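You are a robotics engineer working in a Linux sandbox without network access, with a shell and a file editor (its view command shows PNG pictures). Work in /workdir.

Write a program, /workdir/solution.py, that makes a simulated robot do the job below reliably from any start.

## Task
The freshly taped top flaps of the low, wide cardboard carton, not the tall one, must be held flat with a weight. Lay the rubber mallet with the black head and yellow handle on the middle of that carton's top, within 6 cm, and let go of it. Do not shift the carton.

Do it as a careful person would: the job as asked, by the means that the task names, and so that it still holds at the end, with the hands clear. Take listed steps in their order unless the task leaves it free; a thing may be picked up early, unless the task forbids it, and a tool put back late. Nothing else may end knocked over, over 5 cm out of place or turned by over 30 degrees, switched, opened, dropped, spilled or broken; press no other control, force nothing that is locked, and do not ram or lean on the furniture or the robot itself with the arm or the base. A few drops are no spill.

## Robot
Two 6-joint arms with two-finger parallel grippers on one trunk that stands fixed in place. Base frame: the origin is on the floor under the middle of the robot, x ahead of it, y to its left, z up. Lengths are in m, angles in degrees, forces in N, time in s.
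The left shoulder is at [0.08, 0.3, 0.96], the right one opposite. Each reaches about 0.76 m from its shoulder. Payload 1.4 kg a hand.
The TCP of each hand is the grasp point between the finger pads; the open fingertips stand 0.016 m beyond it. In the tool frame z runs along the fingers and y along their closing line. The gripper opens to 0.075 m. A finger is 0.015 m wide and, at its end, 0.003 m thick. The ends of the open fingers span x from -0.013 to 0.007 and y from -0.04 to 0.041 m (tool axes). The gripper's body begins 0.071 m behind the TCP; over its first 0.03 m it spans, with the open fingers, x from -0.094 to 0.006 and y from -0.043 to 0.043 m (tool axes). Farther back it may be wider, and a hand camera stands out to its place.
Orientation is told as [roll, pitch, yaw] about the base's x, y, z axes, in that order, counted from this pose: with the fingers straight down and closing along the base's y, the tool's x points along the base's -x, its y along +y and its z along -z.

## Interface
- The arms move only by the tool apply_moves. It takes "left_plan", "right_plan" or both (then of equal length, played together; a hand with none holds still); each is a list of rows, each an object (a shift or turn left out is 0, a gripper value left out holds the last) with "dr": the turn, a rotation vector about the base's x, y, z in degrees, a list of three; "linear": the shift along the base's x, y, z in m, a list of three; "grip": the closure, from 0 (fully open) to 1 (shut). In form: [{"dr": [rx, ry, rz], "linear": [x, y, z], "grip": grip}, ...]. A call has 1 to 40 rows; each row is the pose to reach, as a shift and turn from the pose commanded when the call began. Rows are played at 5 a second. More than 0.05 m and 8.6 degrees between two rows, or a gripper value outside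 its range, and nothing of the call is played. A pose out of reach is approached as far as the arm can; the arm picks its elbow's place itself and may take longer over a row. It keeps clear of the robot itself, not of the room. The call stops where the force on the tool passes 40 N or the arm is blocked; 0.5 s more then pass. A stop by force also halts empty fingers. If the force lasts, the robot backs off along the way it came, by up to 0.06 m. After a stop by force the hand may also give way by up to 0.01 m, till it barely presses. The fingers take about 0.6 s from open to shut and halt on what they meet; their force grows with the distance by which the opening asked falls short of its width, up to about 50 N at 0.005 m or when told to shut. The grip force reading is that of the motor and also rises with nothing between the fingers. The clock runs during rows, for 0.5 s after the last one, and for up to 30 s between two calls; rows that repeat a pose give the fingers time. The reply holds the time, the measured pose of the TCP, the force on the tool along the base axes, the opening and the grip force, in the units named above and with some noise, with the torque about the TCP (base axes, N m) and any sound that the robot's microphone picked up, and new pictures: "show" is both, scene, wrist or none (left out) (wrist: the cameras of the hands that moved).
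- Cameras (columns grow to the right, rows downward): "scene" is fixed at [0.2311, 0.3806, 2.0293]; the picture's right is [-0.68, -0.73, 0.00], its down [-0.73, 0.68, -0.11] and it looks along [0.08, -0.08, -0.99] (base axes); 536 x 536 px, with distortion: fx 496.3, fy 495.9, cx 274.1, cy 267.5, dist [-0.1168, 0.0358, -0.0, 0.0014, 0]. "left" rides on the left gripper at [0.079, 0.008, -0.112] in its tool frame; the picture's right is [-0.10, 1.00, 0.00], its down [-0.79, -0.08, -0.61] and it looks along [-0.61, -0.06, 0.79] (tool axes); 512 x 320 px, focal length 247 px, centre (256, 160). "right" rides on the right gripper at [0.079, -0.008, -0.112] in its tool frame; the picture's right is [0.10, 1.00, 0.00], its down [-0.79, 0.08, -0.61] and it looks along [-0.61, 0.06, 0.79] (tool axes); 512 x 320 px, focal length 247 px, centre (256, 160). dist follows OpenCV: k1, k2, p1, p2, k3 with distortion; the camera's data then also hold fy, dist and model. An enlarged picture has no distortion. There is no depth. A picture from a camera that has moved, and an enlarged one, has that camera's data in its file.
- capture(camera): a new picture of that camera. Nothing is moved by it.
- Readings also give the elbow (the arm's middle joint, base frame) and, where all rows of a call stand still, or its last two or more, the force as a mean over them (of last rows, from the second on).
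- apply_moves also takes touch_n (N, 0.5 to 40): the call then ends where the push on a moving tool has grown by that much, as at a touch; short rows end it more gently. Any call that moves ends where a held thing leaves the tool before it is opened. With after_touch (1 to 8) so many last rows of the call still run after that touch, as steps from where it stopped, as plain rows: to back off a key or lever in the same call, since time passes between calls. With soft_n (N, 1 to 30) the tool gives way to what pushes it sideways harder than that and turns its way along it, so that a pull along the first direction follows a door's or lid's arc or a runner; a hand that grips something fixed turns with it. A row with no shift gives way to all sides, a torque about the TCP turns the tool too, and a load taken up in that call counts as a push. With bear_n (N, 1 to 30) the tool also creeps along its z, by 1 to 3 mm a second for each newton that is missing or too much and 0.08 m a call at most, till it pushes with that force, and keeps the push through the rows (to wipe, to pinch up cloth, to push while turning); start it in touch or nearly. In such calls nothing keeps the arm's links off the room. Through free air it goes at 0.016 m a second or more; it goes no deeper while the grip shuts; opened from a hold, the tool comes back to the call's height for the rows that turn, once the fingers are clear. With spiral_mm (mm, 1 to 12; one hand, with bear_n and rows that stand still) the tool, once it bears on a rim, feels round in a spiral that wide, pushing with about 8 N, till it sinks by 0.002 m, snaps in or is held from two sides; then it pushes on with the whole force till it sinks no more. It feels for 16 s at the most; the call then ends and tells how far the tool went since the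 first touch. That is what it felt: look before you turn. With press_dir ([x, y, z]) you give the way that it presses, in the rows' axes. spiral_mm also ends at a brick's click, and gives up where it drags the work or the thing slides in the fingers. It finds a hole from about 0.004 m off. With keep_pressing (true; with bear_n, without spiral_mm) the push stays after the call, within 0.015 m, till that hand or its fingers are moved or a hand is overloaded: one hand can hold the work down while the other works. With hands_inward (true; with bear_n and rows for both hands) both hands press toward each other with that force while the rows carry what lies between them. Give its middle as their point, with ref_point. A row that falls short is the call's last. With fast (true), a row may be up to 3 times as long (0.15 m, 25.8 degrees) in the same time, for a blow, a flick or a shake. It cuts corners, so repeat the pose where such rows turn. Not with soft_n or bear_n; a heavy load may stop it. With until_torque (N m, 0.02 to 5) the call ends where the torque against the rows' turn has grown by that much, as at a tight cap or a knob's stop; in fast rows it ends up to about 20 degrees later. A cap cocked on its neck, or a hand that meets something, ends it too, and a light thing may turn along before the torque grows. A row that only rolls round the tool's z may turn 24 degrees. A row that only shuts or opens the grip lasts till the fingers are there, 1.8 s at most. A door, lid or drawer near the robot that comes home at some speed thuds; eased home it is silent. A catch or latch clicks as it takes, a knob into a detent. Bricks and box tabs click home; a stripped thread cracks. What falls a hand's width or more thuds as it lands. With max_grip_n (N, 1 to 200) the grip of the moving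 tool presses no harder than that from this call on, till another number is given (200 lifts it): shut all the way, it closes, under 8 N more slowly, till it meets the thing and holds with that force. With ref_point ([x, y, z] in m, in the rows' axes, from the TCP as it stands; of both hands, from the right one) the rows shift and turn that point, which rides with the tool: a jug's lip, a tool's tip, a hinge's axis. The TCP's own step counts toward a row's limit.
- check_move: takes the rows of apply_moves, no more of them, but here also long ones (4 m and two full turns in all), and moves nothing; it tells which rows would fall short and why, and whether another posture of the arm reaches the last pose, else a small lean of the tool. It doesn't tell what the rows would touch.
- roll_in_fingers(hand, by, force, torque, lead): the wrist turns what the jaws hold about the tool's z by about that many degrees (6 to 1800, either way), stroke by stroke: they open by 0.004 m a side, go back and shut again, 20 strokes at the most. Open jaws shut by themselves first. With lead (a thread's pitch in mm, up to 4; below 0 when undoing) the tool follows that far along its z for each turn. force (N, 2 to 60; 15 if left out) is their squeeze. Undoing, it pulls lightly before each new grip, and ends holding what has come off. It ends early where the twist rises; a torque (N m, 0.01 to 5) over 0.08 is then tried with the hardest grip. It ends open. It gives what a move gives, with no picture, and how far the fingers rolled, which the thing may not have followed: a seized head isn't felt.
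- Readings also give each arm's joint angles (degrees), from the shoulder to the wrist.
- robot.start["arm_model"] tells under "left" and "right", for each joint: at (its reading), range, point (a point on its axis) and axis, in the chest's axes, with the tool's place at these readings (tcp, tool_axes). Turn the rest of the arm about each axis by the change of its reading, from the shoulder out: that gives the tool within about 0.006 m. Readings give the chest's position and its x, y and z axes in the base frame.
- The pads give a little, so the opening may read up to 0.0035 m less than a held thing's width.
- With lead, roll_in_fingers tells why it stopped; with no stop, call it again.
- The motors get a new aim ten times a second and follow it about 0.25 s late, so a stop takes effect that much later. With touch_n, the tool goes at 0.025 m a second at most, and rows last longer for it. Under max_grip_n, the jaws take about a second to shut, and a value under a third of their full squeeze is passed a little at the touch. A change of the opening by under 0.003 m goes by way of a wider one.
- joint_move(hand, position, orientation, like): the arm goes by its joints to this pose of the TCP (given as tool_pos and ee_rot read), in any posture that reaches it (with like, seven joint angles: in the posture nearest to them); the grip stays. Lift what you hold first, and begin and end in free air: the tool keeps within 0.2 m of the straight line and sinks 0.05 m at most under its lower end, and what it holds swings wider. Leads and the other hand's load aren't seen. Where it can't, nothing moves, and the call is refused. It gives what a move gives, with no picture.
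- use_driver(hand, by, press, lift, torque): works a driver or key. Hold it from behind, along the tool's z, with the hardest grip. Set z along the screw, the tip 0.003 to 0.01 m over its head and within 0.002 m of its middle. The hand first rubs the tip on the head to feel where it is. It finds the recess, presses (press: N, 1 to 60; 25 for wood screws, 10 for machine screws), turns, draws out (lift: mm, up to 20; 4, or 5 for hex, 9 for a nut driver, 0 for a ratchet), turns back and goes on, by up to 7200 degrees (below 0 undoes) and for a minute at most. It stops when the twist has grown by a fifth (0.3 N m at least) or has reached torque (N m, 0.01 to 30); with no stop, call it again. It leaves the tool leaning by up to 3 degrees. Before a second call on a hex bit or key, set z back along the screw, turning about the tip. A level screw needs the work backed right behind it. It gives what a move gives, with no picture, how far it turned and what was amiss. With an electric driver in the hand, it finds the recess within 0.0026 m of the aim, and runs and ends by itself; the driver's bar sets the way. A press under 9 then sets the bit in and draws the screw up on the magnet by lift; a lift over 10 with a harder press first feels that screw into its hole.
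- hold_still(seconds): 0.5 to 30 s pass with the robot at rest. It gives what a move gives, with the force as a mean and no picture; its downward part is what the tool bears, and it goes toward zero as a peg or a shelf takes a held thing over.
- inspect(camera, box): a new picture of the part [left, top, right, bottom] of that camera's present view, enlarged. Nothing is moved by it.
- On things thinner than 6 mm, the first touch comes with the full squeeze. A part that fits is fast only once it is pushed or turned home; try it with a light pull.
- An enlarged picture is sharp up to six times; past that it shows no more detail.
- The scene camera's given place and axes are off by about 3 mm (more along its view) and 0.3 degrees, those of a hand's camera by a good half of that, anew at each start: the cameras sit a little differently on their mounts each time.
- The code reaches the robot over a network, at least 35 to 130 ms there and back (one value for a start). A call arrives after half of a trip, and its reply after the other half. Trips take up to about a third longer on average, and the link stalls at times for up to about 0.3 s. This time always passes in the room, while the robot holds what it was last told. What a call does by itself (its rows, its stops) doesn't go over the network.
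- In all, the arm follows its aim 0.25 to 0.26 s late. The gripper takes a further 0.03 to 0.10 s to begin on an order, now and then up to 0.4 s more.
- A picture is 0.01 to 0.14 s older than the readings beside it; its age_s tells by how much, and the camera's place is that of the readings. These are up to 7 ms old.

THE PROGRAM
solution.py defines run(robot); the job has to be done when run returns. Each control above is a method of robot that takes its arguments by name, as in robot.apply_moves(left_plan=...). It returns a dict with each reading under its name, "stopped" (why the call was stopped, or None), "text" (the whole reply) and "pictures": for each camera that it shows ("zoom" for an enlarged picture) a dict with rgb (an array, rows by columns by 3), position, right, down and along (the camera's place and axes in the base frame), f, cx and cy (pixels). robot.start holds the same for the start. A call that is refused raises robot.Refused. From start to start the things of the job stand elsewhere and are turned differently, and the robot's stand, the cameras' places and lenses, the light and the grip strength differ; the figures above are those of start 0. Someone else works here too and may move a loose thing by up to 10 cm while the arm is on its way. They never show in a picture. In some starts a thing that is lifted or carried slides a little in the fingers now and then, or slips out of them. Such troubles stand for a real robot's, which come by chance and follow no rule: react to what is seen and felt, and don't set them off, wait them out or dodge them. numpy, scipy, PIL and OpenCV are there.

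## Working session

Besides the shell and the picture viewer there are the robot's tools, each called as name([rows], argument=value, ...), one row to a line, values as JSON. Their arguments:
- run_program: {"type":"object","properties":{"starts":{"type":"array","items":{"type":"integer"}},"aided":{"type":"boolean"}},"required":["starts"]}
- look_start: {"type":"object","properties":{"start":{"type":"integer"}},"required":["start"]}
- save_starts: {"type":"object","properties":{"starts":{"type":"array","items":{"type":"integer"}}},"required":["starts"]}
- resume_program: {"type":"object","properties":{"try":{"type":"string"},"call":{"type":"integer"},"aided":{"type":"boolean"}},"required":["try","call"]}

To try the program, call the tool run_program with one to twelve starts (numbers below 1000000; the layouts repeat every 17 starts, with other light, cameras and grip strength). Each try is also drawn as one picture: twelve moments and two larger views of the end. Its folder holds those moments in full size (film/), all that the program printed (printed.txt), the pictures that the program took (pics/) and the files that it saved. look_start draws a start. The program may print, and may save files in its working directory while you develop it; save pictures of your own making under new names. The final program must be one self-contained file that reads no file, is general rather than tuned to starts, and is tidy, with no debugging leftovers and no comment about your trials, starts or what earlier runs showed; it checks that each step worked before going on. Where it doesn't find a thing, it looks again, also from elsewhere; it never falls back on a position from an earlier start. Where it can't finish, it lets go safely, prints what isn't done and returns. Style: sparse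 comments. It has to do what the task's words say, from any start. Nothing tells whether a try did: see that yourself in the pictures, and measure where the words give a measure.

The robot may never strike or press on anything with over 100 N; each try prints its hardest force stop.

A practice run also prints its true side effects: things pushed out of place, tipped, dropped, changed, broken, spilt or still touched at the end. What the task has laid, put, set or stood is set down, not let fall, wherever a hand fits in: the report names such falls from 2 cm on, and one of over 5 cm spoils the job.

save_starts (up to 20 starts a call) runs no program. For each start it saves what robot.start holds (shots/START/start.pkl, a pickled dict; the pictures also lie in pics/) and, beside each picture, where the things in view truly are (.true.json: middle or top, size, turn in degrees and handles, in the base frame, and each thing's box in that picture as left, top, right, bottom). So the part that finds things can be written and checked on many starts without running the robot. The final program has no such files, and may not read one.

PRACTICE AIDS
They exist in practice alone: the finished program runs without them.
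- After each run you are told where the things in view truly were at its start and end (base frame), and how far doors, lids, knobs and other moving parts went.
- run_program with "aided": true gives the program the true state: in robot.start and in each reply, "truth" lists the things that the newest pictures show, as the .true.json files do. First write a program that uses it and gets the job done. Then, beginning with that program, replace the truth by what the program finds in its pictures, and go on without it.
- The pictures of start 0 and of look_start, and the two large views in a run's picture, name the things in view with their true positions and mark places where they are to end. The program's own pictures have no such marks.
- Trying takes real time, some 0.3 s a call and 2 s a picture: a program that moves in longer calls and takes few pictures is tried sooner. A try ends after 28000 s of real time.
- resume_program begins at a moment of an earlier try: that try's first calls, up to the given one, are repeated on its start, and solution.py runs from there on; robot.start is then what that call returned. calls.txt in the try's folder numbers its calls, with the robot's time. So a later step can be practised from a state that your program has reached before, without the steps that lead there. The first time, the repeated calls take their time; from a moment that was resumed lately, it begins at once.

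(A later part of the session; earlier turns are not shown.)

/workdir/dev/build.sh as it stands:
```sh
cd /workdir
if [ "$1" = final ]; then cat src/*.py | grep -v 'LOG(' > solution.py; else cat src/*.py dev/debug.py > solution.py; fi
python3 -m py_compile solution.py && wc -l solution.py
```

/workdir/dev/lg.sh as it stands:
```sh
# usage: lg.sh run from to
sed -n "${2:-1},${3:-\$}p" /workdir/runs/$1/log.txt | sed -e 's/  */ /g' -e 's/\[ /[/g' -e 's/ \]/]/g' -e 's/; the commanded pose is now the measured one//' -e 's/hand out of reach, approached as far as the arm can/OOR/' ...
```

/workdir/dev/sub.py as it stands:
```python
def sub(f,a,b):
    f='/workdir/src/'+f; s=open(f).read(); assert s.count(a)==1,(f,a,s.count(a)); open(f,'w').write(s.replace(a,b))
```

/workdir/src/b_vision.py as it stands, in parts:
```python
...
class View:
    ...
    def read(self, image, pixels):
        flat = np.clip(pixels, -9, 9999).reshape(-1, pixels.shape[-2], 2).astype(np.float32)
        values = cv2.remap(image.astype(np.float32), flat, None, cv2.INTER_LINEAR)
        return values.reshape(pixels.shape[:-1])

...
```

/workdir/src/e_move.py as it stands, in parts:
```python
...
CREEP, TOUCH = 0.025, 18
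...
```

```bash
cd /workdir && cat src/c_robot.py src/d_plan.py
```

```text
# ---------------------------------------------------------------- the robot's shape

# Joints: azimuth, upper arm's rise, elbow's bend, wrist's pitch, swing and roll.
LOW = np.radians([-100, -20, 15, -60, -78, -114])
HIGH = np.radians([100, 150, 150, 99, 78, 114])
EASE = np.radians([15, 10, 15, 10, 25, 12])
STOPS = np.radians([[-140, -26, 6, -72, -86, -117], [140, 175, 159, 101, 86, 117]])
GIVE = np.radians([0.6, 0.58, 0.45, 3.6, 3.3, 4.0])  # for each N m
STICK = np.radians([0.2, 0.6, 0.5, 0.5, 0.5, 0.3])


class Arm:
    """The kinematics of one arm."""

    def __init__(self, start, side):
        model, chest = start["arm_model"][side], np.array(start["chest position"])
        points, axes = np.array(model["point"]) + chest, np.array(model["axis"])
        self.side, self.outward = side, np.sign(points[0, 1])
        self.base = np.append(points[0, :2], points[1, 2])
        self.offset, self.upper, self.lower = (
            np.linalg.norm(v) for v in (points[1] - self.base, points[3] - points[1], points[4] - points[3]))
        self.wrist = abs((points[5] - points[4]) @ np.cross(axes[4], axes[5]))
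        hub = points[5] - axes[5] * ((points[5] - points[4]) @ axes[5])
        self.tcp = np.array(model["tool_axes"]) @ (np.array(model["tcp"]) + chest - hub)
        self.drift = None

    def joints(self, pose, least_bend=0.1):
        hub = spot(pose, -self.tcp) - self.base
        azimuth = np.arctan2(hub[..., 1], hub[..., 0])
        plane = np.swapaxes(frame(turn=azimuth[..., None] * UP)[..., :3, :3], -1, -2) @ pose[..., :3, :3]
        x, z = plane[..., 0], plane[..., 2]
        swing, slope = np.arcsin(np.clip(z[..., 1], -1, 1)), np.arctan2(z[..., 2], z[..., 0])
        out = np.hypot(hub[..., 0], hub[..., 1]) - self.offset - self.wrist * np.cos(slope)
        high = hub[..., 2] - self.wrist * np.sin(slope)
        a, b = self.upper, self.lower
        bend = np.arccos(np.clip((out ** 2 + high ** 2 - a * a - b * b) / (2 * a * b), -1, np.cos(least_bend)))
        rise = np.arctan2(high, out) + np.arctan2(b * np.sin(bend), a + b * np.cos(bend))
        level = np.stack([np.sin(slope), 0 * slope, -np.cos(slope)], -1)
        roll = np.arctan2((x * np.cross(z, level)).sum(-1), (x * level).sum(-1))
        return np.stack([azimuth, rise, bend, rise - bend - slope, swing, roll], -1)

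    def forward(self, joints):
        """The tool's pose, and balls (centre, radius) that fill the arm's links."""
        azimuth, rise, bend, pitch, swing, roll = np.moveaxis(joints, -1, 0)[..., None]
        out = np.concatenate([np.cos(azimuth), np.sin(azimuth), 0 * azimuth], -1)

        def along(angle):
            return out * np.cos(angle) + UP * np.sin(angle)

        slope = rise - bend - pitch
        shoulder = self.base + self.offset * out
        elbow = shoulder + self.upper * along(rise)
        wrist = elbow + self.lower * along(rise - bend)
        hub = wrist + self.wrist * along(slope)
        z = along(slope) * np.cos(swing) + np.cross(UP, out) * np.sin(swing)
        level = along(slope - np.pi / 2)
        x = level * np.cos(roll) + np.cross(z, level) * np.sin(roll)
        pose = frame(hub)
        pose[..., :3, :3] = np.stack([x, np.cross(z, x), z], -1)
        pose[..., :3, 3] = spot(pose, self.tcp)
        chain = [shoulder + t * (elbow - shoulder) for t in (0.35, 0.55, 0.8)]
        chain += [elbow + t * (wrist - elbow) for t in (0, 0.25, 0.5, 0.75, 1)]
        chain += [hub, hub - 0.06 * level]
        return pose, np.concatenate([np.stack(chain, -2), np.full(hub.shape[:-1] + (10, 1), 0.042)], -1)

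    def raised(self, pose, height):
        """Joint angles this far above a pose, lifted by the shoulder alone, which costs no reach."""
        joints = self.joints(pose)
        joints[..., 1] += height / np.linalg.norm(pose[..., :2, 3] - self.base[:2], axis=-1)
        return joints

    def sag(self, joints, weight):
        """How far the joints give under a weight at the fingers."""
        heights = self.forward(joints[..., None, :] + 1e-3 * np.eye(7, 6))[0][..., 2, 3]
        return GIVE * weight * (heights[..., :6] - heights[..., 6:]) / 1e-3


def strain(joints):
    """Nothing in the middle of the joints' ranges, one at a limit, infinite beyond it."""
    near = np.maximum(1 - np.minimum(joints - LOW, HIGH - joints) / EASE, 0)
    return np.where((near > 1).any(-1), np.inf, (near ** 2).sum(-1))


def finger_balls(opening, across=3):
    stations = [(0.0145, -0.007, 0.0015), (0.001, -0.018, 0.0045), (-0.019, -0.037, 0.0085),
                (-0.036, -0.06, 0.0125), (-0.058, -0.089, 0.017)]
    return np.array([(x, side * (opening / 2 + r), z, r) for side in (1, -1) for z, edge, r in stations
                     for x in np.linspace(edge + r, 0.007 - r, across)])


def palm_balls():
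    body = [(x, y, -0.088, 0.018) for x in (-0.078, -0.044, -0.01) for y in (-0.028, 0.028)]
    return np.array(body + [(-0.044, 0, -0.125, 0.032), (0.02, 0, -0.122, 0.008),
                            (0.052, 0, -0.122, 0.008), (0.088, 0, -0.122, 0.018)])


def hand_balls(opening):
    return np.vstack([finger_balls(opening, 2), palm_balls()])


def mallet_balls():
    head = [(*(HEAD + [0, y, 0]), HEAD_RADIUS) for y in (-0.03, 0, 0.03)]
    return np.array(head + [(*on_handle(s), 0.014) for s in np.linspace(TAIL + 0.012, 0.08, 8)])


def placed(pose, balls):
    centres = carry(pose, balls[..., :3])
    return np.concatenate([centres, np.broadcast_to(balls[..., 3:], centres.shape[:-1] + (1,))], -1)


# ---------------------------------------------------------------- planning

STANDOFF, LIFT, NARROW, FALLS_SHORT, DETOUR = 0.08, 0.033, 0.031, 0.006, 2.5


class Room:
    """What stands round the robot."""

    def __init__(self, carton, table, mallet, parked):
        self.carton, self.table, self.mallet, self.parked = carton, table, mallet, parked
        self.floor = carton[2, 3] - CARTON[2]

    def on_carton(self, pose):
        return pose[..., 2, 3] > self.floor + CARTON[2] - 0.025

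    def miss(self):
        """How far the mallet's middle lies from the carton's; infinite unless it is on top."""
        if not self.on_carton(self.mallet):
            return np.inf
        return np.linalg.norm((spot(self.mallet, on_handle(0)) - self.carton[:3, 3])[:2])

    def clutter_gap(self, points):
        return np.hypot(look_up(self.table.apart, points), np.maximum(points[..., 2] - self.floor - CLUTTER, 0))

    def robot_gap(self, points, arm):
        gap = np.minimum(box_gap(frame([0.055, 0, 0.865]), points, [0.125, 0.42, 0.03]),
                         np.hypot(points[..., 0], points[..., 1]) - 0.06)
        for other, joints in self.parked.items():
            if other is not arm:
                plane = frame(other.base, UP * joints[0]) @ frame([0.1, 0, 0.15])
                gap = np.minimum(gap, box_gap(plane, points, [0.25, 0.08, 0.2]))
        return gap

    def void(self, points):
        """How far these points lie beside both the table and the carton."""
        return np.minimum(box_gap(self.table.pose, points, [TABLE / 2, TABLE / 2, 9]),
                          box_gap(self.carton, points, [*CARTON[:2] / 2, 9]))


def make_grasp(lean, tilt, flip):
    """A grasp of the shaft in the mallet's frame: leant round the shaft and tilted along it."""
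    axis, side = unit(np.array([1.0, 0.0, SLOPE])), np.array([0.0, 1.0, 0.0])
    inward = side * np.sin(lean) - np.cross(axis, side) * np.cos(lean)
    z, y = inward * np.cos(tilt) + axis * np.sin(tilt), flip * np.cross(inward, axis)
    pose = frame()
    pose[:3, :3] = np.stack([np.cross(y, z), y, z], 1)
    opening = np.interp(abs(lean), [0.1, 0.45, 0.8], [0.066, 0.048, 0.04])
    past = (carry(pose, finger_balls(opening)[:, :3]) @ inward).max() + 0.0015

    def depth(width, centre):
        tips = placed(pose, finger_balls(width))
        sink = (tips[:, 2] - tips[:, 3]).min() - pose[2, 3]
        return min(past + (centre[2] + sink - 0.001) / -inward[2], 0.024)

    for step in np.arange(0.008, 0.045, 0.002):
        centre = on_handle(BALANCE - step)
        first, last = depth(opening, centre), depth(NARROW, centre)
        pose[:3, 3] = centre + inward * (last - past)
        fingers = placed(pose, np.vstack([finger_balls(opening, 6), finger_balls(NARROW, 6)]))
        palm = placed(pose, palm_balls())
        play = (head_gap(fingers[:, :3]) - fingers[:, 3]).min()
        room = (np.min([palm[:, 2], head_gap(palm[:, :3]), handle_gap(palm[:, :3])], 0) - palm[:, 3]).min()
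        if play > 0.007 and room > 0.011 and first > 0.004:
            cost = (step / 0.014) ** 2 + 2 * lean ** 2 + 0.5 * ramp(-room, -0.03, -0.011)
            return SimpleNamespace(pose=pose, opening=opening, lean=lean, cost=cost, inward=inward,
                                   early=frame(inward * (first - last)) @ pose)
    return None


def all_grasps():
    found = [make_grasp(sign * lean, tilt, flip) for flip in (1, -1) for sign in (1, -1)
             for lean in np.radians([0, 12, 24, 34, 44, 54]) if lean or sign > 0
             for tilt in np.radians([-40, -28, -18, -9, 0, 9, 18, 28, 40])]
    return [grasp for grasp in found if grasp]


def lookout(tool):
    """Where the hand waits, back from this pose and above all that lies there."""
    rise = np.maximum(CLUTTER + STANDOFF * tool[..., 2, 2], 0)
    return frame(rise[..., None] * UP) @ tool @ frame(-UP * STANDOFF)


def hover(room, arm, tool):
    return np.where(room.on_carton(tool)[..., None], arm.raised(tool, 2 * LIFT), arm.joints(moved(tool, UP * LIFT)))


def visit_cost(room, arm, grasp, mallets):
    """How awkward it is to take up or lay down the mallet at each of these poses."""
    tool = mallets @ grasp.pose
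    joints = np.stack([arm.joints(tool), arm.joints(lookout(tool)), hover(room, arm, tool)])
    cost = strain(joints).max(0) + 9 * ramp(np.ptp(joints, axis=0).max(-1), 0.9, 1.1)
    able = np.isfinite(cost)
    if able.any():
        tool, links = arm.forward(joints[:2, able])
        hand = placed(tool, hand_balls(grasp.opening))
        balls = np.concatenate([hand, links], -2)
        may_touch = 0.04 * (np.arange(balls.shape[-2]) < len(finger_balls(0, 2)))
        gap = np.min([carton_gap(room.carton, balls[..., :3]) + room.on_carton(mallets[able])[:, None] * may_touch,
                      balls[..., 2] - room.floor + 0.02 + may_touch, room.clutter_gap(balls[..., :3])], 0)
        gap = (gap - balls[..., 3]).min((0, 2))
        gap = np.minimum(gap, (room.robot_gap(hand[..., :3], arm) - hand[..., 3]).min((0, 2)) - 0.01)
        cost[able] += np.where(gap > 0.006, 3 * ramp(-gap, -0.035, -0.006) ** 2, np.inf)
    return cost


def edge_margin(surface, half, mallets, feet):
    return -box_gap(surface, carry(mallets, np.array(feet)), [*half, 9]).max(-1)


def carton_spots(room, arm, grasp):
    """Poses for laying the mallet on the carton, and their costs.

    Both its middle and its point of balance should be near the carton's middle. Where the
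    reach is short, the head comes down a little rolled, on one rim. The poses allow for the
    drift with which this arm's last load has landed.
    """
    middle = room.carton[:3, 3]
    turns, along, nearer = grid(np.radians(np.arange(0, 360, 4)), [0, 0.015, 0.03], [0.006, 0.018, 0.03, 0.04]).T
    toward = unit((arm.base - middle) * [1, 1, 0])
    spots = frame(middle + nearer[:, None] * toward, turns[:, None] * UP) @ frame(along[:, None] * [-1, 0, 0])
    centre, balance = (np.linalg.norm(spot(spots, [s, 0, 0]) - middle, axis=-1) for s in (0, BALANCE))
    costs = (np.maximum(centre - 0.025, 0) / 0.009) ** 2 + 2 * ramp(balance, 0.055, 0.095)
    rim = np.array([HEAD[0], -0.046 * np.sign(grasp.lean), 0])
    found = []
    for roll in [r for r in np.radians([0, 10, 20]) if r == 0 or 0.7 < abs(grasp.lean) + r < 1.13]:
        edge = edge_margin(room.carton, CARTON[:2] / 2, spots, [HEAD, rim if roll else HEAD])
        rolled = moved(frame(), turn=unit(rim - [TAIL, 0, 0]) * roll * np.sign(grasp.lean), pivot=rim)
        keep = (edge > 0.022) & (centre < 0.046)
        found.append((spots[keep] @ rolled, (costs + 2 * ramp(-edge, -0.045, -0.022) + 8 * roll)[keep]))
    spots, costs = (np.concatenate(x) for x in zip(*found))
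    spots = frame(-(FALLS_SHORT * toward if arm.drift is None else arm.drift)) @ spots
    return spots, costs + visit_cost(room, arm, grasp, spots)


def table_spots(room):
    steps = np.arange(-0.24, 0.241, 0.03)
    places = carry(room.table.pose, grid(steps, steps, [room.floor - room.table.pose[2, 3]]))
    spots = frame(places[:, None], np.radians(np.arange(0, 360, 12))[:, None] * UP).reshape(-1, 4, 4)
    balls = placed(spots, mallet_balls())
    gap = (np.minimum(carton_gap(room.carton, balls[..., :3]), room.clutter_gap(balls[..., :3])) - balls[..., 3]).min(1)
    edge = edge_margin(room.table.pose, [TABLE / 2] * 2, spots,
                       [[HEAD[0], 0.02, 0], [HEAD[0], -0.02, 0], [-0.09, 0, 0]])
    keep = (gap > 0.025) & (edge > 0.035)
    return spots[keep], ramp(-gap[keep], -0.05, -0.025) + ramp(-edge[keep], -0.07, -0.035)


def distrust(arm, grasp, failed):
    """The cost of being like the grasps that have failed."""
    angles = [np.linalg.norm(difference(grasp.pose, plan.grasp.pose)[1]) for plan in failed if plan.arm is arm]
    return 0.7 * sum(np.exp(-(angle / 0.3) ** 2) for angle in angles) ** 2


def choose(room, arms, grasps, failed):
    """The next transfer: to the carton, or first to a spot from which a better grasp is had."""
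    pairs = [(arm, grasp) for arm in arms for grasp in grasps]
    own = np.array([grasp.cost + distrust(arm, grasp, failed) for arm, grasp in pairs])
    twin = room.mallet @ np.linalg.inv(on_end(1)) @ on_end(-1) if stands(room.mallet) else room.mallet
    mallets = np.array([room.mallet, twin])
    takes = np.array([visit_cost(room, *pair, mallets) for pair in pairs])
    take = takes.min(1)
    finals = [carton_spots(room, *pair) for pair in pairs]
    lay = np.array([costs.min() for _, costs in finals])
    best = (own + take + lay).argmin()
    cost, goal = (own + take + lay)[best], finals[best][0][finals[best][1].argmin()]
    if cost > (own + take).min() + (own + lay).min() + DETOUR:
        spots, cramped = table_spots(room)

        def via(costs):
            order = np.argsort(costs)[:50]
            return order, np.array([costs[k] + visit_cost(room, *pairs[k], spots) for k in order])

        (order, first), (_, second) = via(own + take), via(own + lay)
        total = first + second.min(0) + cramped + DETOUR
        if total.min(initial=np.inf) < cost:
            k, j = np.unravel_index(total.argmin(), total.shape)
            best, cost, goal = order[k], total[k, j], spots[j]
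    if not np.isfinite(cost):
        return None
    LOG("plan", *pairs[best], goal, cost)
    return SimpleNamespace(arm=pairs[best][0], grasp=pairs[best][1], mallet=mallets[takes[best].argmin()], goal=goal)


def hazard(room, mallet, tool):
    """How near to an edge or another thing the mallet would land, should it slide off the fingers."""
    side = mallet[..., :3, 1]
    slide = 0.07 * side * (side * tool[..., :3, 2]).sum(-1, keepdims=True)
    landing = spot(mallet, on_handle(BALANCE)) + slide
    return (np.maximum(room.void(landing) / 0.15 + 1, 0) ** 2
            + np.maximum(1 - look_up(room.table.apart, landing) / 0.12, 0) ** 2)


def route(room, arm, start, end, opening, load=None):
    """Joint angles along a way that keeps clear. The load is the mallet's pose in the tool's frame."""
    own, margin, droop = hand_balls(opening), 0.055, 0.0
    if load is not None:
        own, margin, droop = np.vstack([own, placed(load, mallet_balls())]), 0.045, 0.02

    def gaps(tool, links):
        balls = np.concatenate([placed(tool, own), links], -2)
        points = balls[..., :3] - UP * droop
        above = balls[..., 2] - room.floor + droop / 2
        gap = np.min([above, carton_gap(room.carton, points), room.clutter_gap(points)], 0)
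        gap[..., :len(own)] = np.minimum(gap[..., :len(own)], room.robot_gap(points[..., :len(own), :], arm))
        if load is None and room.mallet is not None:
            local = carry(np.linalg.inv(room.mallet), points)
            gap = np.min([gap, head_gap(local), handle_gap(local)], 0)
        return gap - balls[..., 3]

    def trouble(joints):
        tool, links = arm.forward(joints)
        cost = 6 * (np.maximum(margin - gaps(tool, links), 0) ** 2).sum(-1)
        cost += 5e-4 * strain(np.clip(joints, LOW + 1e-4, HIGH - 1e-4))
        if load is not None:
            mallet = tool @ load
            height = spot(mallet, on_handle(BALANCE))[..., 2] - room.floor - HEAD_RADIUS
            cost += 0.01 * (1 - mallet[..., 2, 2]) + height * (0.004 + 0.15 * hazard(room, mallet, tool))
        return cost

    knots = np.linspace(0, 1, 14)
    blend = np.array([np.interp(np.linspace(0, 1, 53), knots, row) for row in np.eye(len(knots))]).T

    def total(flat):
        corners = np.vstack([start, flat.reshape(-1, 6), end])
        strides = np.diff(corners, axis=0)
        pull = strides * np.array([0.5, 0.5, 0.35, 0.25, 0.2, 0.15]) ** 2
        costs = trouble(blend[1::2] @ corners + 2e-3 * np.vstack([np.zeros(6), np.eye(6), -np.eye(6)])[:, None])
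        slope = blend[1::2, 1:-1].T @ (costs[1:7] - costs[7:]).T / 4e-3 - 4 * np.diff(pull, axis=0)
        return 50 * (2 * (pull * strides).sum() + costs[0].sum()), 50 * slope.ravel()

    t = knots[1:-1, None]
    bounds = list(zip(np.tile(LOW + 0.02, len(t)), np.tile(HIGH - 0.02, len(t))))
    least = min(0.015 - droop / 2, gaps(*arm.forward(np.array([start, end]))).min() - 0.004)
    found = []
    for arch in (0.15, 0.7):
        guess = start + t * (end - start) + np.sin(np.pi * t) ** 0.5 * arch * np.array([0, 1, 0.3, 0.5, 0, 0])
        result = optimize.minimize(total, np.clip(guess, LOW + 0.02, HIGH - 0.02).ravel(), jac=True,
                                   method="L-BFGS-B", bounds=bounds, options={"maxiter": 70})
        way = blend @ np.vstack([start, result.x.reshape(-1, 6), end])
        if gaps(*arm.forward(way)).min() > least:
            found.append((result.fun, way))
    return min(found, key=lambda pair: pair[0])[1] if found else None
```

```bash
cd /workdir && cat src/e_move.py src/f_job.py
```

```text
# ---------------------------------------------------------------- moving

CREEP, TOUCH = 0.025, 18


class Setback(Exception):
    """A step did not work."""


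class Link:
    """The robot's controls and its latest readings."""

    def __init__(self, robot):
        self.robot, self.state = robot, dict(robot.start)
        self.whites = {name: View(picture).white for name, picture in robot.start["pictures"].items()}

    def call(self, control, **arguments):
        try:
            reply = getattr(self.robot, control)(**arguments)
        except self.robot.Refused as refusal:
            raise Setback(f"{control} was refused: {refusal}") from refusal
        self.state.update(reply)
        return reply

    def view(self, camera):
        return View(self.call("capture", camera=camera)["pictures"][camera], self.whites[camera])


class Limb(Arm):
    """The moves of one arm. Its soft joints trail their aim, so the aim leads by their sag and friction."""

    def __init__(self, link, side):
        super().__init__(link.state, side)
        self.link, self.load = link, 0.0
        self.aim, self.wound = self.angles, np.zeros(6)

    def reading(self, name):
        return self.link.state[f"{self.side}_{name}"]

    @property
    def pose(self):
        pose = frame(self.reading("tool_pos"))
        turn = Rotation.from_euler("xyz", self.reading("ee_rot"), degrees=True)
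        pose[:3, :3] = turn.as_matrix() @ np.diag([-1.0, 1.0, -1.0])
        return pose

    @property
    def angles(self):
        return self.joints(self.pose)

    @property
    def gap(self):
        return self.reading("finger_gap")

    @property
    def upward(self):
        return self.reading("contact_force")[2]

    @property
    def holds(self):
        return 0.015 < self.gap < 0.028 and self.reading("gripper_force") > 10

    def view(self):
        view = self.link.view(self.side)
        view.hidden = hand_mask(view, self.pose, self.gap)
        return view

    def sight(self, mallet, span):
        return track_mallet(self.view(), mallet, self.pose, span)

    def off(self, pose):
        shift, turn = difference(self.pose, pose)
        return max(np.linalg.norm(shift), 0.15 * np.linalg.norm(turn))

    def apply(self, rows, **options):
        reply = self.link.call("apply_moves", **{self.side + "_plan": rows}, **options)
        if reply["stopped"] or np.abs(self.aim - self.angles).max() > 0.25:
            self.aim = self.angles + self.sag(self.angles, np.clip(-self.upward, -WEIGHT, WEIGHT))
        if reply["stopped"]:
            raise Setback(reply["stopped"])

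    def grip(self, opening, force=200, rows=2):
        self.apply([{"grip": float(np.clip(1 - opening / 0.075, 0, 1))}] * rows, max_grip_n=force)

    def command(self, aims, speed):
        """Lead the aim through these joint angles. At creeping speed, a touch stops the move."""
        guard = {"touch_n": TOUCH} if speed <= CREEP else {}
        aims = np.vstack([self.aim, np.clip(aims, *STOPS)])
        poses = self.forward(aims)[0]
        shifts, turns = np.linalg.norm(difference(poses[:-1], poses[1:]), axis=-1)
        lengths = np.max([shifts, 0.27 * turns, 0.1 * np.abs(np.diff(aims, axis=0)).max(1)], 0)
        ends = np.append(0, np.cumsum(lengths + 1e-6))
        count = int(1.25 * ends[-1] / (0.2 * speed)) + 1
        t = np.arange(1, count + 1) / count
        marks = ends[-1] * (t - 0.25 * np.sin(2 * np.pi * t) / (2 * np.pi))
        rows = np.stack([np.interp(marks, ends, column) for column in aims.T], 1)
        origin = poses[0]
        for batch in np.array_split(rows, count // 41 + 1):
            poses, self.aim = self.forward(batch)[0], batch[-1]
            self.apply([{"linear": shift.tolist(), "dr": np.degrees(turn).tolist()}
                        for shift, turn in zip(*difference(origin, poses))], **guard)
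            origin = poses[-1]

    def play(self, way, speed, load=None):
        """Pass through these joint angles. Given a new load, the lead starts afresh; else it is kept."""
        way = np.vstack([self.angles, way])
        sags = self.sag(way, self.load if load is None else load)
        wound = [self.wound]
        for step, band in zip(np.diff(way, axis=0), STICK + 0.35 * np.abs(sags[1:])):
            wound.append(np.clip(wound[-1] + 2 * step, -band, band))
        aims = way + sags + wound
        if load is None:
            aims += self.aim - aims[0]
        else:
            self.load = load
        self.wound = wound[-1]
        self.command(aims, speed)

    def go(self, pose, speed, load=None):
        shift, turn = difference(self.pose, pose)
        t = np.linspace(0.2, 1, 5)[:, None]
        self.play(self.joints(moved(self.pose, t * shift, t * turn), LOW[2]), speed, load)

    def settle(self, pose, within, tries=3):
        for _ in range(tries):
            if self.off(pose) > within:
                self.go(pose, 0.05)

    def creep(self, pose):
        """Go on along the fingers to this pose, or till they touch something."""
        with suppress(Setback):
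            for _ in range(7):
                left = (pose[:3, 3] - self.pose[:3, 3]) @ pose[:3, 2]
                if left < 0.0005 or self.upward > 7:
                    return
                self.go(pose @ frame(UP * min(0.01 - left, 0.001)), CREEP)

    def bear_down(self, pose, force):
        """Sink through this pose till the hand presses with about this force."""
        for extra in range(8):
            height = self.pose[2, 3]
            joints = self.raised(pose, height - pose[2, 3])
            self.load, self.wound = -force - extra / 2, np.zeros(6)
            self.command([joints + self.sag(joints, self.load)], 0.035)
            if height - self.pose[2, 3] < 0.004 and self.upward > -2.5:
                return
        raise Setback("nothing bore the mallet up")


# ---------------------------------------------------------------- the job

PARK = np.radians([0, 115, 105, 60, 0, 0])
PEEKS = np.radians([[0, 100, 72, 88, 0, 0], [0, 95, 85, 88, 0, 0]])
BENCH_HEIGHT = 0.8
CLOSE_ENOUGH, ALLOWED = 0.052, 0.057
TRIES = 16


class Moved(Setback):
    """The mallet or the carton is no longer where it was seen."""


def first_found(finds):
    return next((find for find in finds if find is not None), None)


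def unknown_room():
    """A room in which anything may stand as high as the carton."""
    table = SimpleNamespace(pose=frame([0.6, 0, BENCH_HEIGHT]), apart=np.ones((1, 1)))
    return Room(frame([9, 0, BENCH_HEIGHT + 2 * CARTON[2]]), table, None, {})


class Job:
    def __init__(self, robot):
        self.link = Link(robot)
        self.arms = [Limb(self.link, side) for side in ("left", "right")]
        self.grasps, self.failed = all_grasps(), []
        self.room, self.height = unknown_room(), BENCH_HEIGHT + CARTON[2]
        self.near, self.laid = False, None
        self.view = View(robot.start["pictures"]["scene"])

    def travel(self, arm, end, load=None):
        for _ in range(3):
            way = route(self.room, arm, arm.angles, end, arm.gap, load)
            if way is None:
                raise Setback(f"there is no clear way for the {arm.side} arm")
            for leg in np.array_split(way[1:], 1 if load is None else 3):
                arm.play(leg, 0.15 if load is None else 0.1)
            if arm.off(arm.forward(end)[0]) < 0.045:
                return
        raise Setback(f"the {arm.side} arm did not arrive")

    def arm_mask(self, view):
        mask = np.zeros(view.light.shape, np.uint8)
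        for arm in self.arms:
            for *centre, radius in np.vstack([arm.forward(arm.angles)[1], placed(arm.pose, hand_balls(arm.gap))]):
                size = view.data["f"] * (radius + 0.02) / np.linalg.norm(centre - view.place)
                cv2.circle(mask, tuple(view.project(np.array(centre)).astype(int).tolist()), int(size), 1, -1)
        return mask

    def read_room(self, view, peeks=()):
        """True if the pictures show the carton and the table; the mallet may still be missing."""
        carton = first_found(find_carton(each, self.height) for each in (view, *peeks))
        if carton is None:
            return False
        hidden = self.arm_mask(view) | view.paint([carry(carton, carton_corners())], 4)
        mallet = first_found(find_mallet(each, carton) for each in (view, *peeks))
        if mallet is not None:
            hidden |= view.paint([carry(mallet, mallet_parts()[0]), carry(mallet, mallet_balls()[3:, :3])], 9)
        table = survey_table(view, carton[2, 3] - CARTON[2], hidden)
        if table is None:
            return False
        self.room, self.height = Room(carton, table, mallet, self.room.parked), carton[2, 3]
        if mallet is not None and self.room.void(spot(mallet, HEAD)) > 0.08:
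            self.room.mallet = None
        return True

    def parkings(self, arm):
        """Folded postures, first those that hide least of the table."""
        postures = PARK + np.radians([-15, 10, 35, 65])[:, None] * [arm.outward, 0, 0, 0, 0, 0]
        steps = np.linspace(-TABLE / 2, TABLE / 2, 16)
        rays = unit(carry(self.room.table.pose, grid(steps, steps, [0.0])) - self.view.place)
        tool, links = arm.forward(postures)
        balls = np.concatenate([links, placed(tool, hand_balls(0.075))], 1)
        apart = np.linalg.norm(np.cross(balls[:, :, None, :3] - self.view.place, rays), axis=-1) - balls[..., 3:]
        hides = (apart.min(1) < 0.02).mean(1)
        near = ramp(-self.room.void(tool[:, :3, 3]), -0.25, 0.0)
        return postures[np.argsort(hides + 0.03 * near + 0.0025 * np.arange(4) ** 2)]

    def park(self, arm, joints):
        self.room.parked[arm] = joints
        if arm.off(arm.forward(joints)[0]) < 0.045:
            return
        try:
            self.travel(arm, joints)
        except Setback:
            arm.go(moved(arm.pose, UP * 0.06), 0.05, 0.0)
            self.travel(arm, joints)
        if np.abs(arm.aim - arm.angles).max() > 0.025:
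            arm.aim = arm.angles + arm.wound

    def peek(self, arm, posture):
        """A picture of the table from the hand's camera."""
        x, y, _ = self.room.table.pose[:3, 3] - arm.base
        self.park(arm, posture + [np.arctan2(y, x), 0, 0, 0, 0, 0])
        return arm.view()

    def look(self, k):
        """Find the carton and the mallet with the arms folded away; for a higher k, from elsewhere."""
        peeks = []
        try:
            for arm in self.arms:
                if k >= 2:
                    peeks.append(self.peek(arm, PEEKS[k - 2]))
                self.park(arm, self.parkings(arm)[k])
        except Setback as setback:
            print("Setback:", setback)
            return False
        return self.read_room(self.link.view("scene"), peeks) and self.room.mallet is not None

    def next_transfer(self):
        """The plan for what the pictures show, or None if the mallet lies where it should."""
        trouble = "the mallet and the low carton were not both found"
        for k in range(4):
            if not self.look(k):
                continue
            LOG("room", self.room)
            miss = self.room.miss()
            if self.laid and np.isfinite(miss) and not stands(self.room.mallet):
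                if miss < CLOSE_ENOUGH:
                    return None
                drift = difference(self.laid.goal, self.room.mallet)[0]
                if np.linalg.norm(drift) < 0.045:
                    self.laid.arm.drift = drift * [1, 1, 0]
            plan = choose(self.room, self.arms, self.grasps, self.failed)
            if plan is not None or miss < ALLOWED:
                return plan
            trouble = "no way was found to bring it there"
        raise Setback(trouble)

    def carton_moved(self):
        carton = find_carton(self.link.view("scene"), self.height, 1e-3)
        if carton is None:
            return False
        shift, turn = difference(self.room.carton, carton)
        if np.linalg.norm(shift) < 0.015 and abs(np.sin(turn[2])) < 0.08:
            return False
        self.room.carton = carton
        return True

    def take(self, plan):
        """Grip the shaft, guided by the hand's camera, and lift the mallet a little."""
        arm, grasp = plan.arm, plan.grasp
        arm.grip(grasp.opening)
        self.travel(arm, arm.joints(lookout(plan.mallet @ grasp.pose)))
        mallet = arm.sight(plan.mallet, 0.032)
        if mallet is None:
            raise Setback("the hand's camera does not show the mallet")
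        if self.carton_moved() or np.linalg.norm((spot(mallet, HEAD) - spot(plan.mallet, HEAD))[:2]) > 0.035:
            raise Moved("something has been moved")
        self.near = True
        for standoff, span in ((0.05, 0.016), (0.022, 0.01)):
            arm.settle(mallet @ grasp.early @ frame(-UP * standoff), 0.003)
            mallet = arm.sight(mallet, span)
            if mallet is None:
                raise Setback("the mallet was lost from sight")
        arm.creep(mallet @ grasp.early)
        seen = arm.sight(mallet, 0.008)
        mallet = mallet if seen is None else seen
        _, aside, short = (np.linalg.inv(arm.pose) @ mallet @ grasp.early)[:3, 3]
        if abs(aside) > grasp.opening / 2 - SHAFT_THIN + 0.002 or short > 0.01:
            raise Setback("the shaft is not between the fingers")
        if abs(grasp.lean) > 0.3:
            arm.grip(NARROW)
            arm.creep(mallet @ grasp.pose)
        arm.grip(0.0)
        self.check_hold(arm)
        self.lift(plan)

    def lift(self, plan):
        arm, self.laid = plan.arm, None
        tool, width = arm.pose, arm.gap
        above = hover(self.room, arm, tool)
        arm.play(np.linspace(arm.angles, above, 5)[1:], 0.05, WEIGHT)
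        arm.settle(arm.forward(above)[0], 0.013, 2)
        self.check_hold(arm)
        if arm.gap < width - 0.0022:
            plan.goal = plan.mallet
            self.set_down(plan, tool)
            raise Setback("the shaft was sliding out of the fingers")
        self.near = False

    @staticmethod
    def check_hold(arm):
        if not arm.holds:
            raise Setback("the fingers do not hold the shaft")

    def lay(self, plan):
        """Carry the mallet over its goal and set it down there."""
        arm, grasp = plan.arm, plan.grasp
        for _ in range(3):
            self.travel(arm, hover(self.room, arm, plan.goal @ grasp.pose), np.linalg.inv(grasp.pose))
            self.check_hold(arm)
            if not (self.carton_moved() and self.room.on_carton(plan.goal)):
                break
            spots, costs = carton_spots(self.room, arm, grasp)
            if np.isinf(costs.min()):
                raise Setback("the carton has been moved out of this grasp's reach")
            plan.goal = spots[(costs + 2 * np.linalg.norm(difference(plan.goal, spots)[1], axis=1)).argmin()]
        self.set_down(plan, plan.goal @ grasp.pose)

    def set_down(self, plan, tool):
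        """Lower the mallet till it is borne, ease the grip so that it settles flat, and let go."""
        arm = plan.arm
        self.near = True
        arm.play(np.linspace(arm.angles, arm.joints(tool), 5)[1:], 0.035)
        arm.bear_down(tool, 4.0)
        self.laid = plan if arm.holds else None
        with suppress(Setback):  # settling in the fingers may read as a slip
            arm.grip(0.0, 6, 5)
            arm.bear_down(tool, 3.0)
        self.room.mallet = arm.pose @ np.linalg.inv(plan.grasp.pose)
        self.withdraw(plan)

    def withdraw(self, plan):
        arm, grasp = plan.arm, plan.grasp
        arm.grip(max(grasp.opening, 0.05))
        tool = arm.pose
        outward = -tool[:3, :3] @ (grasp.inward @ grasp.pose[:3, :3])
        arm.go(moved(tool, outward * 0.025), 0.04, 0.0)
        arm.settle(moved(tool, outward * 0.05), 0.012, 2)
        arm.settle(moved(tool, outward * 0.06 + UP * 0.025), 0.015, 2)
        self.near = False

    def recover(self, plan):
        """After a setback: lay the mallet down if it is still held, and get the hand clear."""
        arm = plan.arm
        for goal in (plan.goal, plan.mallet):
            if arm.holds:
                try:
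                    self.near, plan.goal = False, goal
                    arm.play([hover(self.room, arm, arm.pose)], 0.05, WEIGHT)
                    return self.lay(plan)
                except Setback as setback:
                    print("Setback:", setback)
        with suppress(Setback):
            if arm.holds:
                self.set_down(plan, arm.pose)
            elif self.near or arm.load:
                self.room.mallet = None
                self.withdraw(plan)
        if arm.holds:
            raise Setback("there was no place to set it down")

    def finish(self):
        if not self.read_room(self.view):
            for arm in self.arms:
                arm.go(moved(arm.pose, UP * 0.12), 0.1)
        plan = self.next_transfer()
        for _ in range(TRIES):
            if plan is None:
                break
            try:
                self.take(plan)
                self.lay(plan)
            except Setback as setback:
                print("Setback:", setback)
                if not isinstance(setback, Moved):
                    self.failed.append(plan)
                self.recover(plan)
            plan = self.next_transfer()
        if self.room.miss() >= ALLOWED:
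            raise Setback(f"{TRIES} tries did not bring it there")
        return self.room.miss()


def run(robot):
    try:
        miss = Job(robot).finish()
        print(f"Done: the mallet lies {100 * miss:.1f} cm from the middle of the low carton's top.")
    except Setback as setback:
        print(f"Not done: the mallet is not known to lie on the middle of the low carton, since {setback}.")
```

```bash
cd /workdir && sh dev/lg.sh 024_start42 | cut -c1-220 | head -70; cat dev/debug.py | head -60
```

```text
 1 t16 l n12 [-17 160 153] [12 -40 34] -> [292 457 1034] [0 -41 35] F [0 -2 -3] gap 0.0749 lag [-2 4 3] q [1.1 0.6 0. -0.3 -0.6 0.4] 
 T rub [0.389, 0.016, 0.818] yaw -42.0 tilt 0 z [0.789, 0.848]
 T car [0.62, 0.176, 0.859] yaw 149.0 tilt 0 z [0.79, 0.927]
 2 t20 r n9 [-63 -50 147] [-4 -41 -10] -> [332 -350 1032] [0 -40 -10] F [1 1 3] gap 0.0749 lag [0 0 -1] q [-0. 0.1 0.4 -0.5 -0.1 0.1] 
 3 capture scene
ROOM carton [0.609 0.169 0.923] 149 mallet [0.376 0.009 0.786] -42 flat
PLAN right lean 54 tilt 0 cam-head s 0.087 cost 4.7 roll 0 [0.591 0.154 0.923] -60
 4 t35 r n2 [0 0 0] [0 0 0] -> [332 -350 1032] [0 -40 -11] F [0 0 0] gap 0.0402 lag [1 0 -1] q [0.1 -0.1 0.1 -0.4 -0.1 0.1] 
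 5 t44 r n29 [61 258 -158] [-72 -34 113] -> [394 -92 876] [-53 4 139] F [0 -2 0] gap 0.0402 lag [-1 -1 -2] q [-0. -0.2 0.2 0. -0.1 -0.3] 
 6 capture right
 SIGHT ag 0.85 y 0.99 d 0.94 shift [3. 19. -11.] turn [-0.4 0.3 0.]
 7 capture scene
 8 t47 r n8 [36 27 -37] [1 0 -1] -> [427 -67 836] [-54 3 138] F [-4 -3 3] gap 0.0402 lag [2 1 0] q [-0. -0.4 -0.6 -0. -0.1 0.2] 
 9 t48 r n1 [-5 -3 -6] [-1 1 0] -> [427 -68 834] [-54 3 138] F [0 0 0] gap 0.0402 lag [-2 -1 -3] q [-0. -0.3 0.2 0.1 -0. -0.1] 
 10 capture right
 SIGHT ag 0.73 y 0.99 d 0.90 shift [1. -0. 2.] turn [-0.8 0.2 -0.1]
 11 t50 r n4 [16 15 -15] [-1 1 0] -> [441 -55 818] [-52 3 138] F [-2 -2 3] gap 0.0402 lag [0 1 -3] q [0.2 -0.5 -0.5 0.5 -0.4 0.3] 
 12 capture right
 SIGHT ag 0.70 y 0.89 d 0.95 shift [0. 1. -0.] turn [0.8 -0.6 -1.]
 13 t52 r n4 [8 8 -1] [1 -2 -1] -> [448 -46 815] [-53 4 137] F [-2 -2 2] gap 0.0402 lag [2 1 -1] q [0.1 -0.8 -0.2 -1.2 -0.5 0.5] 
 14 t53 r n3 [6 4 -7] [0 0 0] -> [451 -44 812] [-54 4 137] F [0 1 0] gap 0.0402 lag [3 2 -5] q [0.1 -1.7 -1. -0.9 -0.3 0.4] stopped in row 3 (right hand): the force on the tool passed its limit at 40 N (the rea
 15 capture right
 SIGHT ag 0.68 y 0.72 d 0.94 shift [1. 1. 0.] turn [0.7 -0.2 -0.5]
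 16 t55 r n2 [0 0 0] [0 0 0] -> [452 -44 812] [-54 4 137] F [-1 0 1] gap 0.031 lag [0 0 0] q [0.1 -0. -0. -0. -0.1 0.] 
 17 t56 r n3 [6 5 -7] [0 0 0] -> [455 -41 808] [-54 4 136] F [0 1 0] gap 0.0311 lag [2 2 -3] q [0. -1.1 -0.8 -0.4 0.1 0.1] stopped in row 3 (right hand): the force on the tool changed by as much as was asked; t
 18 t58 r n2 [0 0 0] [0 0 0] -> [455 -40 809] [-54 4 136] F [1 1 -1] gap 0.02 lag [0 -1 -1] q [-0. 0. -0. 0.2 0. -0.] 
 T rub [0.389, 0.016, 0.819] yaw -42.0 tilt 0 z [0.789, 0.848]
 19 t60 r n11 [16 11 76] [4 -6 0] -> [451 -43 839] [-53 3 136] F [1 0 -8] gap 0.02 lag [20 14 45] q [0.2 2.1 -1.5 -5.1 -0.8 -1.] 
 T rub [0.385, 0.013, 0.848] yaw -42.0 tilt 2 z [0.816, 0.88]
 20 t66 r n12 [88 -7 141] [7 1 -1] -> [541 -45 981] [-58 -3 134] F [-6 -4 -6] gap 0.02 lag [18 9 44] q [0.1 0.5 -2.2 -5.7 -0.4 -0.9] 
 T rub [0.475, 0.013, 0.998] yaw -44.0 tilt 7 z [0.949, 1.047]
 21 t68 r n7 [61 53 36] [-3 -2 -9] -> [606 11 1010] [-57 2 127] F [-12 -9 -8] gap 0.02 lag [13 6 51] q [0.2 0.9 -2.7 -4.9 -1.5 -0.8] 
 T rub [0.547, 0.078, 1.019] yaw -51.0 tilt 3 z [0.984, 1.054]
 22 t70 r n5 [24 64 3] [3 -1 -7] -> [634 78 1014] [-59 3 120] F [-14 -12 -9] gap 0.02 lag [9 4 50] q [0.2 1. -2.2 -5.4 -1.8 -0.8] 
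 T rub [0.581, 0.152, 1.022] yaw -58.0 tilt 5 z [0.985, 1.06]
 23 capture scene
 24 t74 r n13 [6 5 -69] [-3 4 0] -> [637 80 953] [-55 3 120] F [3 3 -2] gap 0.0196 lag [13 6 42] q [0.1 0.3 -2.7 -4.5 -1.5 -1.2] 
 T rub [0.585, 0.154, 0.961] yaw -59.0 tilt 3 z [0.926, 0.996]
 25 t78 r n15 [-22 -12 -76] [-6 12 1] -> [636 80 950] [-54 4 120] F [-2 -1 1] gap 0.0196 lag [-9 -5 -30] q [-0.1 -1.6 -0.3 3.9 0.7 1.3] 
 T rub [0.584, 0.154, 0.959] yaw -58.0 tilt 3 z [0.927, 0.991]
 26 t80 r n5 [0 0 0] [0 0 0] -> [635 79 947] [-54 4 120] F [-2 -1 2] gap 0.0203 lag [-7 -4 -28] q [-0.1 -1.6 -0.2 3.2 0.7 1.2] 
 T rub [0.582, 0.153, 0.956] yaw -58.0 tilt 0 z [0.927, 0.985]
 27 t80 r n1 [2 1 2] [0 -1 0] -> [635 78 948] [-54 4 120] F [4 7 4] gap 0.0203 lag [-5 -3 -26] q [-0. -1.7 -0.4 2.5 0.6 1.1] 
 28 t82 r n2 [0 0 0] [0 0 0] -> [638 82 954] [-56 3 120] F [1 1 3] gap 0.0504 lag [-9 -6 -33] q [-0. -1.7 0.1 3.8 0.3 0.8] 
 T car [0.62, 0.176, 0.858] yaw 149.0 tilt 0 z [0.79, 0.927]
 29 t84 r n10 [-11 -4 51] [3 -5 0] -> [619 69 964] [-55 3 120] F [8 6 0] gap 0.0505 lag [-1 3 9] q [0.3 0.5 -0.3 -0.2 -0.5 0.1] 
 T car [0.62, 0.176, 0.859] yaw 149.0 tilt 0 z [0.79, 0.927]
 30 t86 r n4 [-17 -7 19] [0 -1 0] -> [602 65 983] [-56 3 120] F [8 6 0] gap 0.0505 lag [-1 0 9] q [0.2 0.9 0.4 -0.5 -0.6 0.] 
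 31 t88 r n5 [-8 -6 35] [0 0 0] -> [593 58 1012] [-55 4 120] F [-1 -1 -2] gap 0.0505 lag [0 0 14] q [0.2 0.8 -0.8 0.3 -0.6 0.1] 
 32 t96 r n29 [-262 -406 6] [74 25 -94] -> [334 -350 1035] [0 -41 -10] F [2 0 2] gap 0.0505 lag [-3 2 -3] q [0.3 0.1 0.4 0.5 -0.2 0.5] 
 33 capture scene
ROOM carton [0.609 0.17 0.922] 149 mallet [0.571 0.147 0.923] -58 flat
Done: the mallet lies 4.4 cm from the middle of the low carton's top.


import pickle as _pk, time as _time, traceback as _tb
np.set_printoptions(precision=3, suppress=True, linewidth=220)
_log = []
_f = open('log.txt', 'w', buffering=1)
_print = print
def print(*a):
    _print(*a, file=_f)
    if str(a[0]).startswith(('Setback', 'Not', 'PLAN', 'Done')): _print(*a)
def gname(g):
    ax = unit(np.array([1.0, 0.0, SLOPE]))
    return "lean %d tilt %d %s s %.3f" % (round(np.degrees(g.lean)), round(np.degrees(np.arcsin(g.pose[:3, 2] @ ax))), "cam-head" if g.pose[0, 0] > 0 else "cam-tail", g.pose[0, 3])
def LOG(kind, *a):
    if kind == "sight":
        prior, fit, tool = a[:3]
        d = np.linalg.inv(prior) @ fit.pose
        sh = (spot(fit.pose, on_handle(0.08)) - spot(prior, on_handle(0.08))) @ prior[:3, :3]
        print("   SIGHT", "ag %.2f y %.2f d %.2f" % (fit.agree, fit.yellow, fit.dark), "shift", (sh * 1000).round(), "turn", np.degrees(difference(np.eye(4), d)[1]).round(1))
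        _log.append(dict(prior=prior, fit=fit.pose, tool=tool, view=_last["pic"], gap=_last.get(_last["side"] + "gap", 0.075), side=_last["side"], truth=_last.get("truth"), extra=a[3:]))
        _pk.dump(_log, open("sights.pkl", "wb"))
    elif kind == "room":
        r = a[0]
        print("ROOM carton", r.carton[:3, 3], round(np.degrees(heading(r.carton))), "mallet", r.mallet[:3, 3], round(np.degrees(heading(r.mallet))), "ON END" if stands(r.mallet) else "flat" if r.mallet[2, 2] > 0.99 else "LEANS %d" % np.degrees(np.arccos(r.mallet[2, 2])))
    elif kind == "plan":
        arm, g, goal, cost = a
        print("PLAN", arm.side, gname(g), "cost %.1f" % cost, "roll %d" % np.degrees(np.arccos(min(goal[2, 2], 1))), goal[:3, 3], round(np.degrees(heading(goal))))
    else:
        print("  ", kind, *a)
_last = {}
def _pose(r, h):
    pose = frame(r[h + "_tool_pos"])
    pose[:3, :3] = Rotation.from_euler("xyz", r[h + "_ee_rot"], degrees=True).as_matrix() @ np.diag([-1.0, 1.0, -1.0])
    return pose
class _Spy:
    def __init__(s, robot):
        s.robot, s.start, s.Refused, s.n, s.t = robot, robot.start, robot.Refused, 0, None
        s.arms = {h: Arm(robot.start, h) for h in ("left", "right")}
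        s.cmd = {h: _pose(robot.start, h) for h in s.arms}
    def __getattr__(s, name):
        def f(**k):
            r = getattr(s.robot, name)(**k); s.n += 1
            if name == "apply_moves":
                h = "left" if "left_plan" in k else "right"; p = k[h + "_plan"]; _last[h + "gap"] = r[h + "_finger_gap"]
                odd = [l for l in r["text"].split("\n") if "reach" in l or "sound" in l or "short" in l]
                was = moved(s.cmd[h], p[-1].get("linear", [0.0] * 3), np.radians(p[-1].get("dr", [0.0] * 3)))
                s.cmd[h] = _pose(r, h) if r["stopped"] or "out of reach" in r["text"] else was
                lag = "lag %s q %s" % ((difference(_pose(r, h), was)[0] * 1000).round().astype(int), np.degrees(s.arms[h].joints(was) - s.arms[h].joints(_pose(r, h))).round(1))
                print("%3d t%.0f %s n%d" % (s.n, r["time"], h[0], len(p)), (np.array(p[-1].get("linear", [0] * 3)) * 1000).round().astype(int), np.round(p[-1].get("dr", [0] * 3)).astype(int), "->", (np.array(r[h + "_tool_pos"]) * 1000).round().astype(int), np.round(r[h + "_ee_rot"]).astype(int), "F", np.round(r[h + "_contact_force"]).astype(int), "gap", r[h + "_finger_gap"], "G", r[h + "_gripper_force"], lag, r["stopped"] or "", *odd)
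            elif name == "capture":
                c = k["camera"]; _last.update(pic=r["pictures"][c], side=c, truth=r.get("truth"))
                print("%3d capture" % s.n, c)
            else:
                print("%3d" % s.n, name, k)
            for t in r.get("truth") or []:
                if "mallet" in t["name"] or t["name"] == "carton":
                    line = "       T %s %s yaw %s tilt %s z %s" % (t["name"][:3], t["centre"], t["yaw"], t["tilt"], t["foot_top_z"])
                    if _last.get(t["name"]) != line: print(line)
                    _last[t["name"]] = line
            return r
```

```bash
cd /workdir && grep -h "stopped" runs/02[34]_*/log.txt | cut -c1-600 | sed 's/.*stopped/stopped/' | sort | uniq -c | sort -rn | head -20; ls runs/024_start42; grep -l "40 N" runs/0[12]*/log.txt
```

```text
      2 stopped in row 9 (left hand): the held thing left the tool; the commanded pose is now the measured one
      2 stopped in row 7 (right hand): the arm was blocked; the commanded pose is now the measured one
      2 stopped in row 2 (right hand): the force on the tool passed its limit at 40 N (the readings are from after the stop); the commanded pose is now the measured one
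      2 stopped in row 2 (left hand): the held thing left the tool; the commanded pose is now the measured one
      2 stopped in row 15 (right hand): the held thing left the tool; the commanded pose is now the measured one
      2 stopped in row 15 (right hand): the arm was blocked; the commanded pose is now the measured one
      2 stopped in row 11 (left hand): the held thing left the tool; the commanded pose is now the measured one
      1 stopped in row 3 (right hand): the force on the tool passed its limit at 40 N (the readings are from after the stop); the commanded pose is now the measured one
      1 stopped in row 3 (right hand): the force on the tool changed by as much as was asked; the commanded pose now lies on the row's line, as far along as the tool got
      1 stopped in row 3 (left hand): the held thing left the tool; the commanded pose is now the measured one
calls.txt
film
film.png
log.txt
pics
printed.txt
sights.pkl
solution.py
runs/019_start16/log.txt
runs/023_start42/log.txt
runs/024_start42/log.txt
```

```bash
cd /workdir && cat runs/024_start42/printed.txt; sed -n 10,20p runs/024_start42/calls.txt | cut -c1-400; grep -n "40 N" runs/019_start16/log.txt runs/023_start42/log.txt | cut -c1-220; cat dev/rep.py; sed -n 60,100p dev/debug.py
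```

```text
PLAN right lean 54 tilt 0 cam-head s 0.087 cost 4.7 roll 0 [0.591 0.154 0.923] -60
Done: the mallet lies 4.4 cm from the middle of the low carton's top.
10 48.1 s capture
11 49.7 s apply_moves
12 49.9 s capture
13 51.5 s apply_moves
14 53.0 s apply_moves
15 53.2 s capture
16 54.6 s apply_moves
17 56.2 s apply_moves
18 57.5 s apply_moves
19 60.4 s apply_moves
20 66.4 s apply_moves
runs/019_start16/log.txt:26: 18 t45 r n3 [  3   5 -10] [-1  1  0] -> [432 -84 816] [ 56  -3 -59] F [ 0  0 -1] gap 0.031 G 0.0 lag [ 1  5 -9] q [ 0.8 -1.8 -1.5  1.  -0.7  0.4] stopped in row 3 (right hand): the force on t
runs/019_start16/log.txt:27:Setback: stopped in row 3 (right hand): the force on the tool passed its limit at 40 N (the readings are from after the stop); the commanded pose is now the measured one
runs/023_start42/log.txt:21: 14 t50 r n2 [ 2  5 -6] [0 1 1] -> [456 -42 812] [-54   4 136] F [ 0  1 -1] gap 0.0398 G 0.0 lag [  2   6 -10] q [ 0.1 -2.3 -1.8  0.3  0.9  0.4] stopped in row 2 (right hand): the force on the
runs/023_start42/log.txt:22:Setback: stopped in row 2 (right hand): the force on the tool passed its limit at 40 N (the readings are from after the stop); the commanded pose is now the measured one
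import re,sys,glob,numpy as np
for d in sorted(sum([glob.glob(f'runs/{a}*') for a in sys.argv[1:]],[])):
    L=open(d+'/log.txt').read().split('\n')
    cars=[np.array(eval(re.search(r'\[.*?\]',l).group())) for l in L if 'T car' in l]
    F=[np.abs([int(x) for x in re.search(r'F \[(.*?)\]',l).group(1).split()]) for l in L if ' F [' in l]
    sg=np.array([[float(x) for x in re.search(r'ag (\S+) y (\S+) d (\S+)',l).groups()] for l in L if 'SIGHT' in l])
    gaps=[float(re.search(r'gap (\S+)',l).group(1)) for l in L if ' gap ' in l]
    held=[g for g in gaps if .012<g<.028]
    snd=[l for l in L if 'sound' in l]
    # mallet state just before each opening from a hold
    rel=[];last=None;pg=1
    for l in L:
        if 'T rub' in l: last=l
        m=re.search(r' gap (\S+)',l)
        if m:
            g=float(m.group(1))
            if .012<pg<.028 and g>.03 and last: rel.append('z%.3f t%s'%(eval(re.search(r'\[.*?\]',last).group())[2],re.search(r'tilt (\S+)',last).group(1)))
            pg=g
    print(d[5:],'car',(np.ptp(cars,axis=0)*1000).round() if cars else '', 'Fmax',np.linalg.norm(F,axis=1).max().round(),'sight min',sg.min(0) if len(sg) else '','held',(min(held),max(held)) if held else '','rel',rel,'stops',sum('stopped' in l for l in L),'OOR',sum('out of reach' in l for l in L),'snd',len(snd))
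            return r
        return f
_run = run
def run(robot):
    _run(_Spy(robot))
```

```bash
cd /workdir && python3 - <<'E'
exec(open('dev/sub.py').read())
sub('e_move.py','CREEP, TOUCH = 0.025, 18','CREEP, TOUCH = 0.012, 18')
E
sh dev/build.sh
```

```text
1293 solution.py
```

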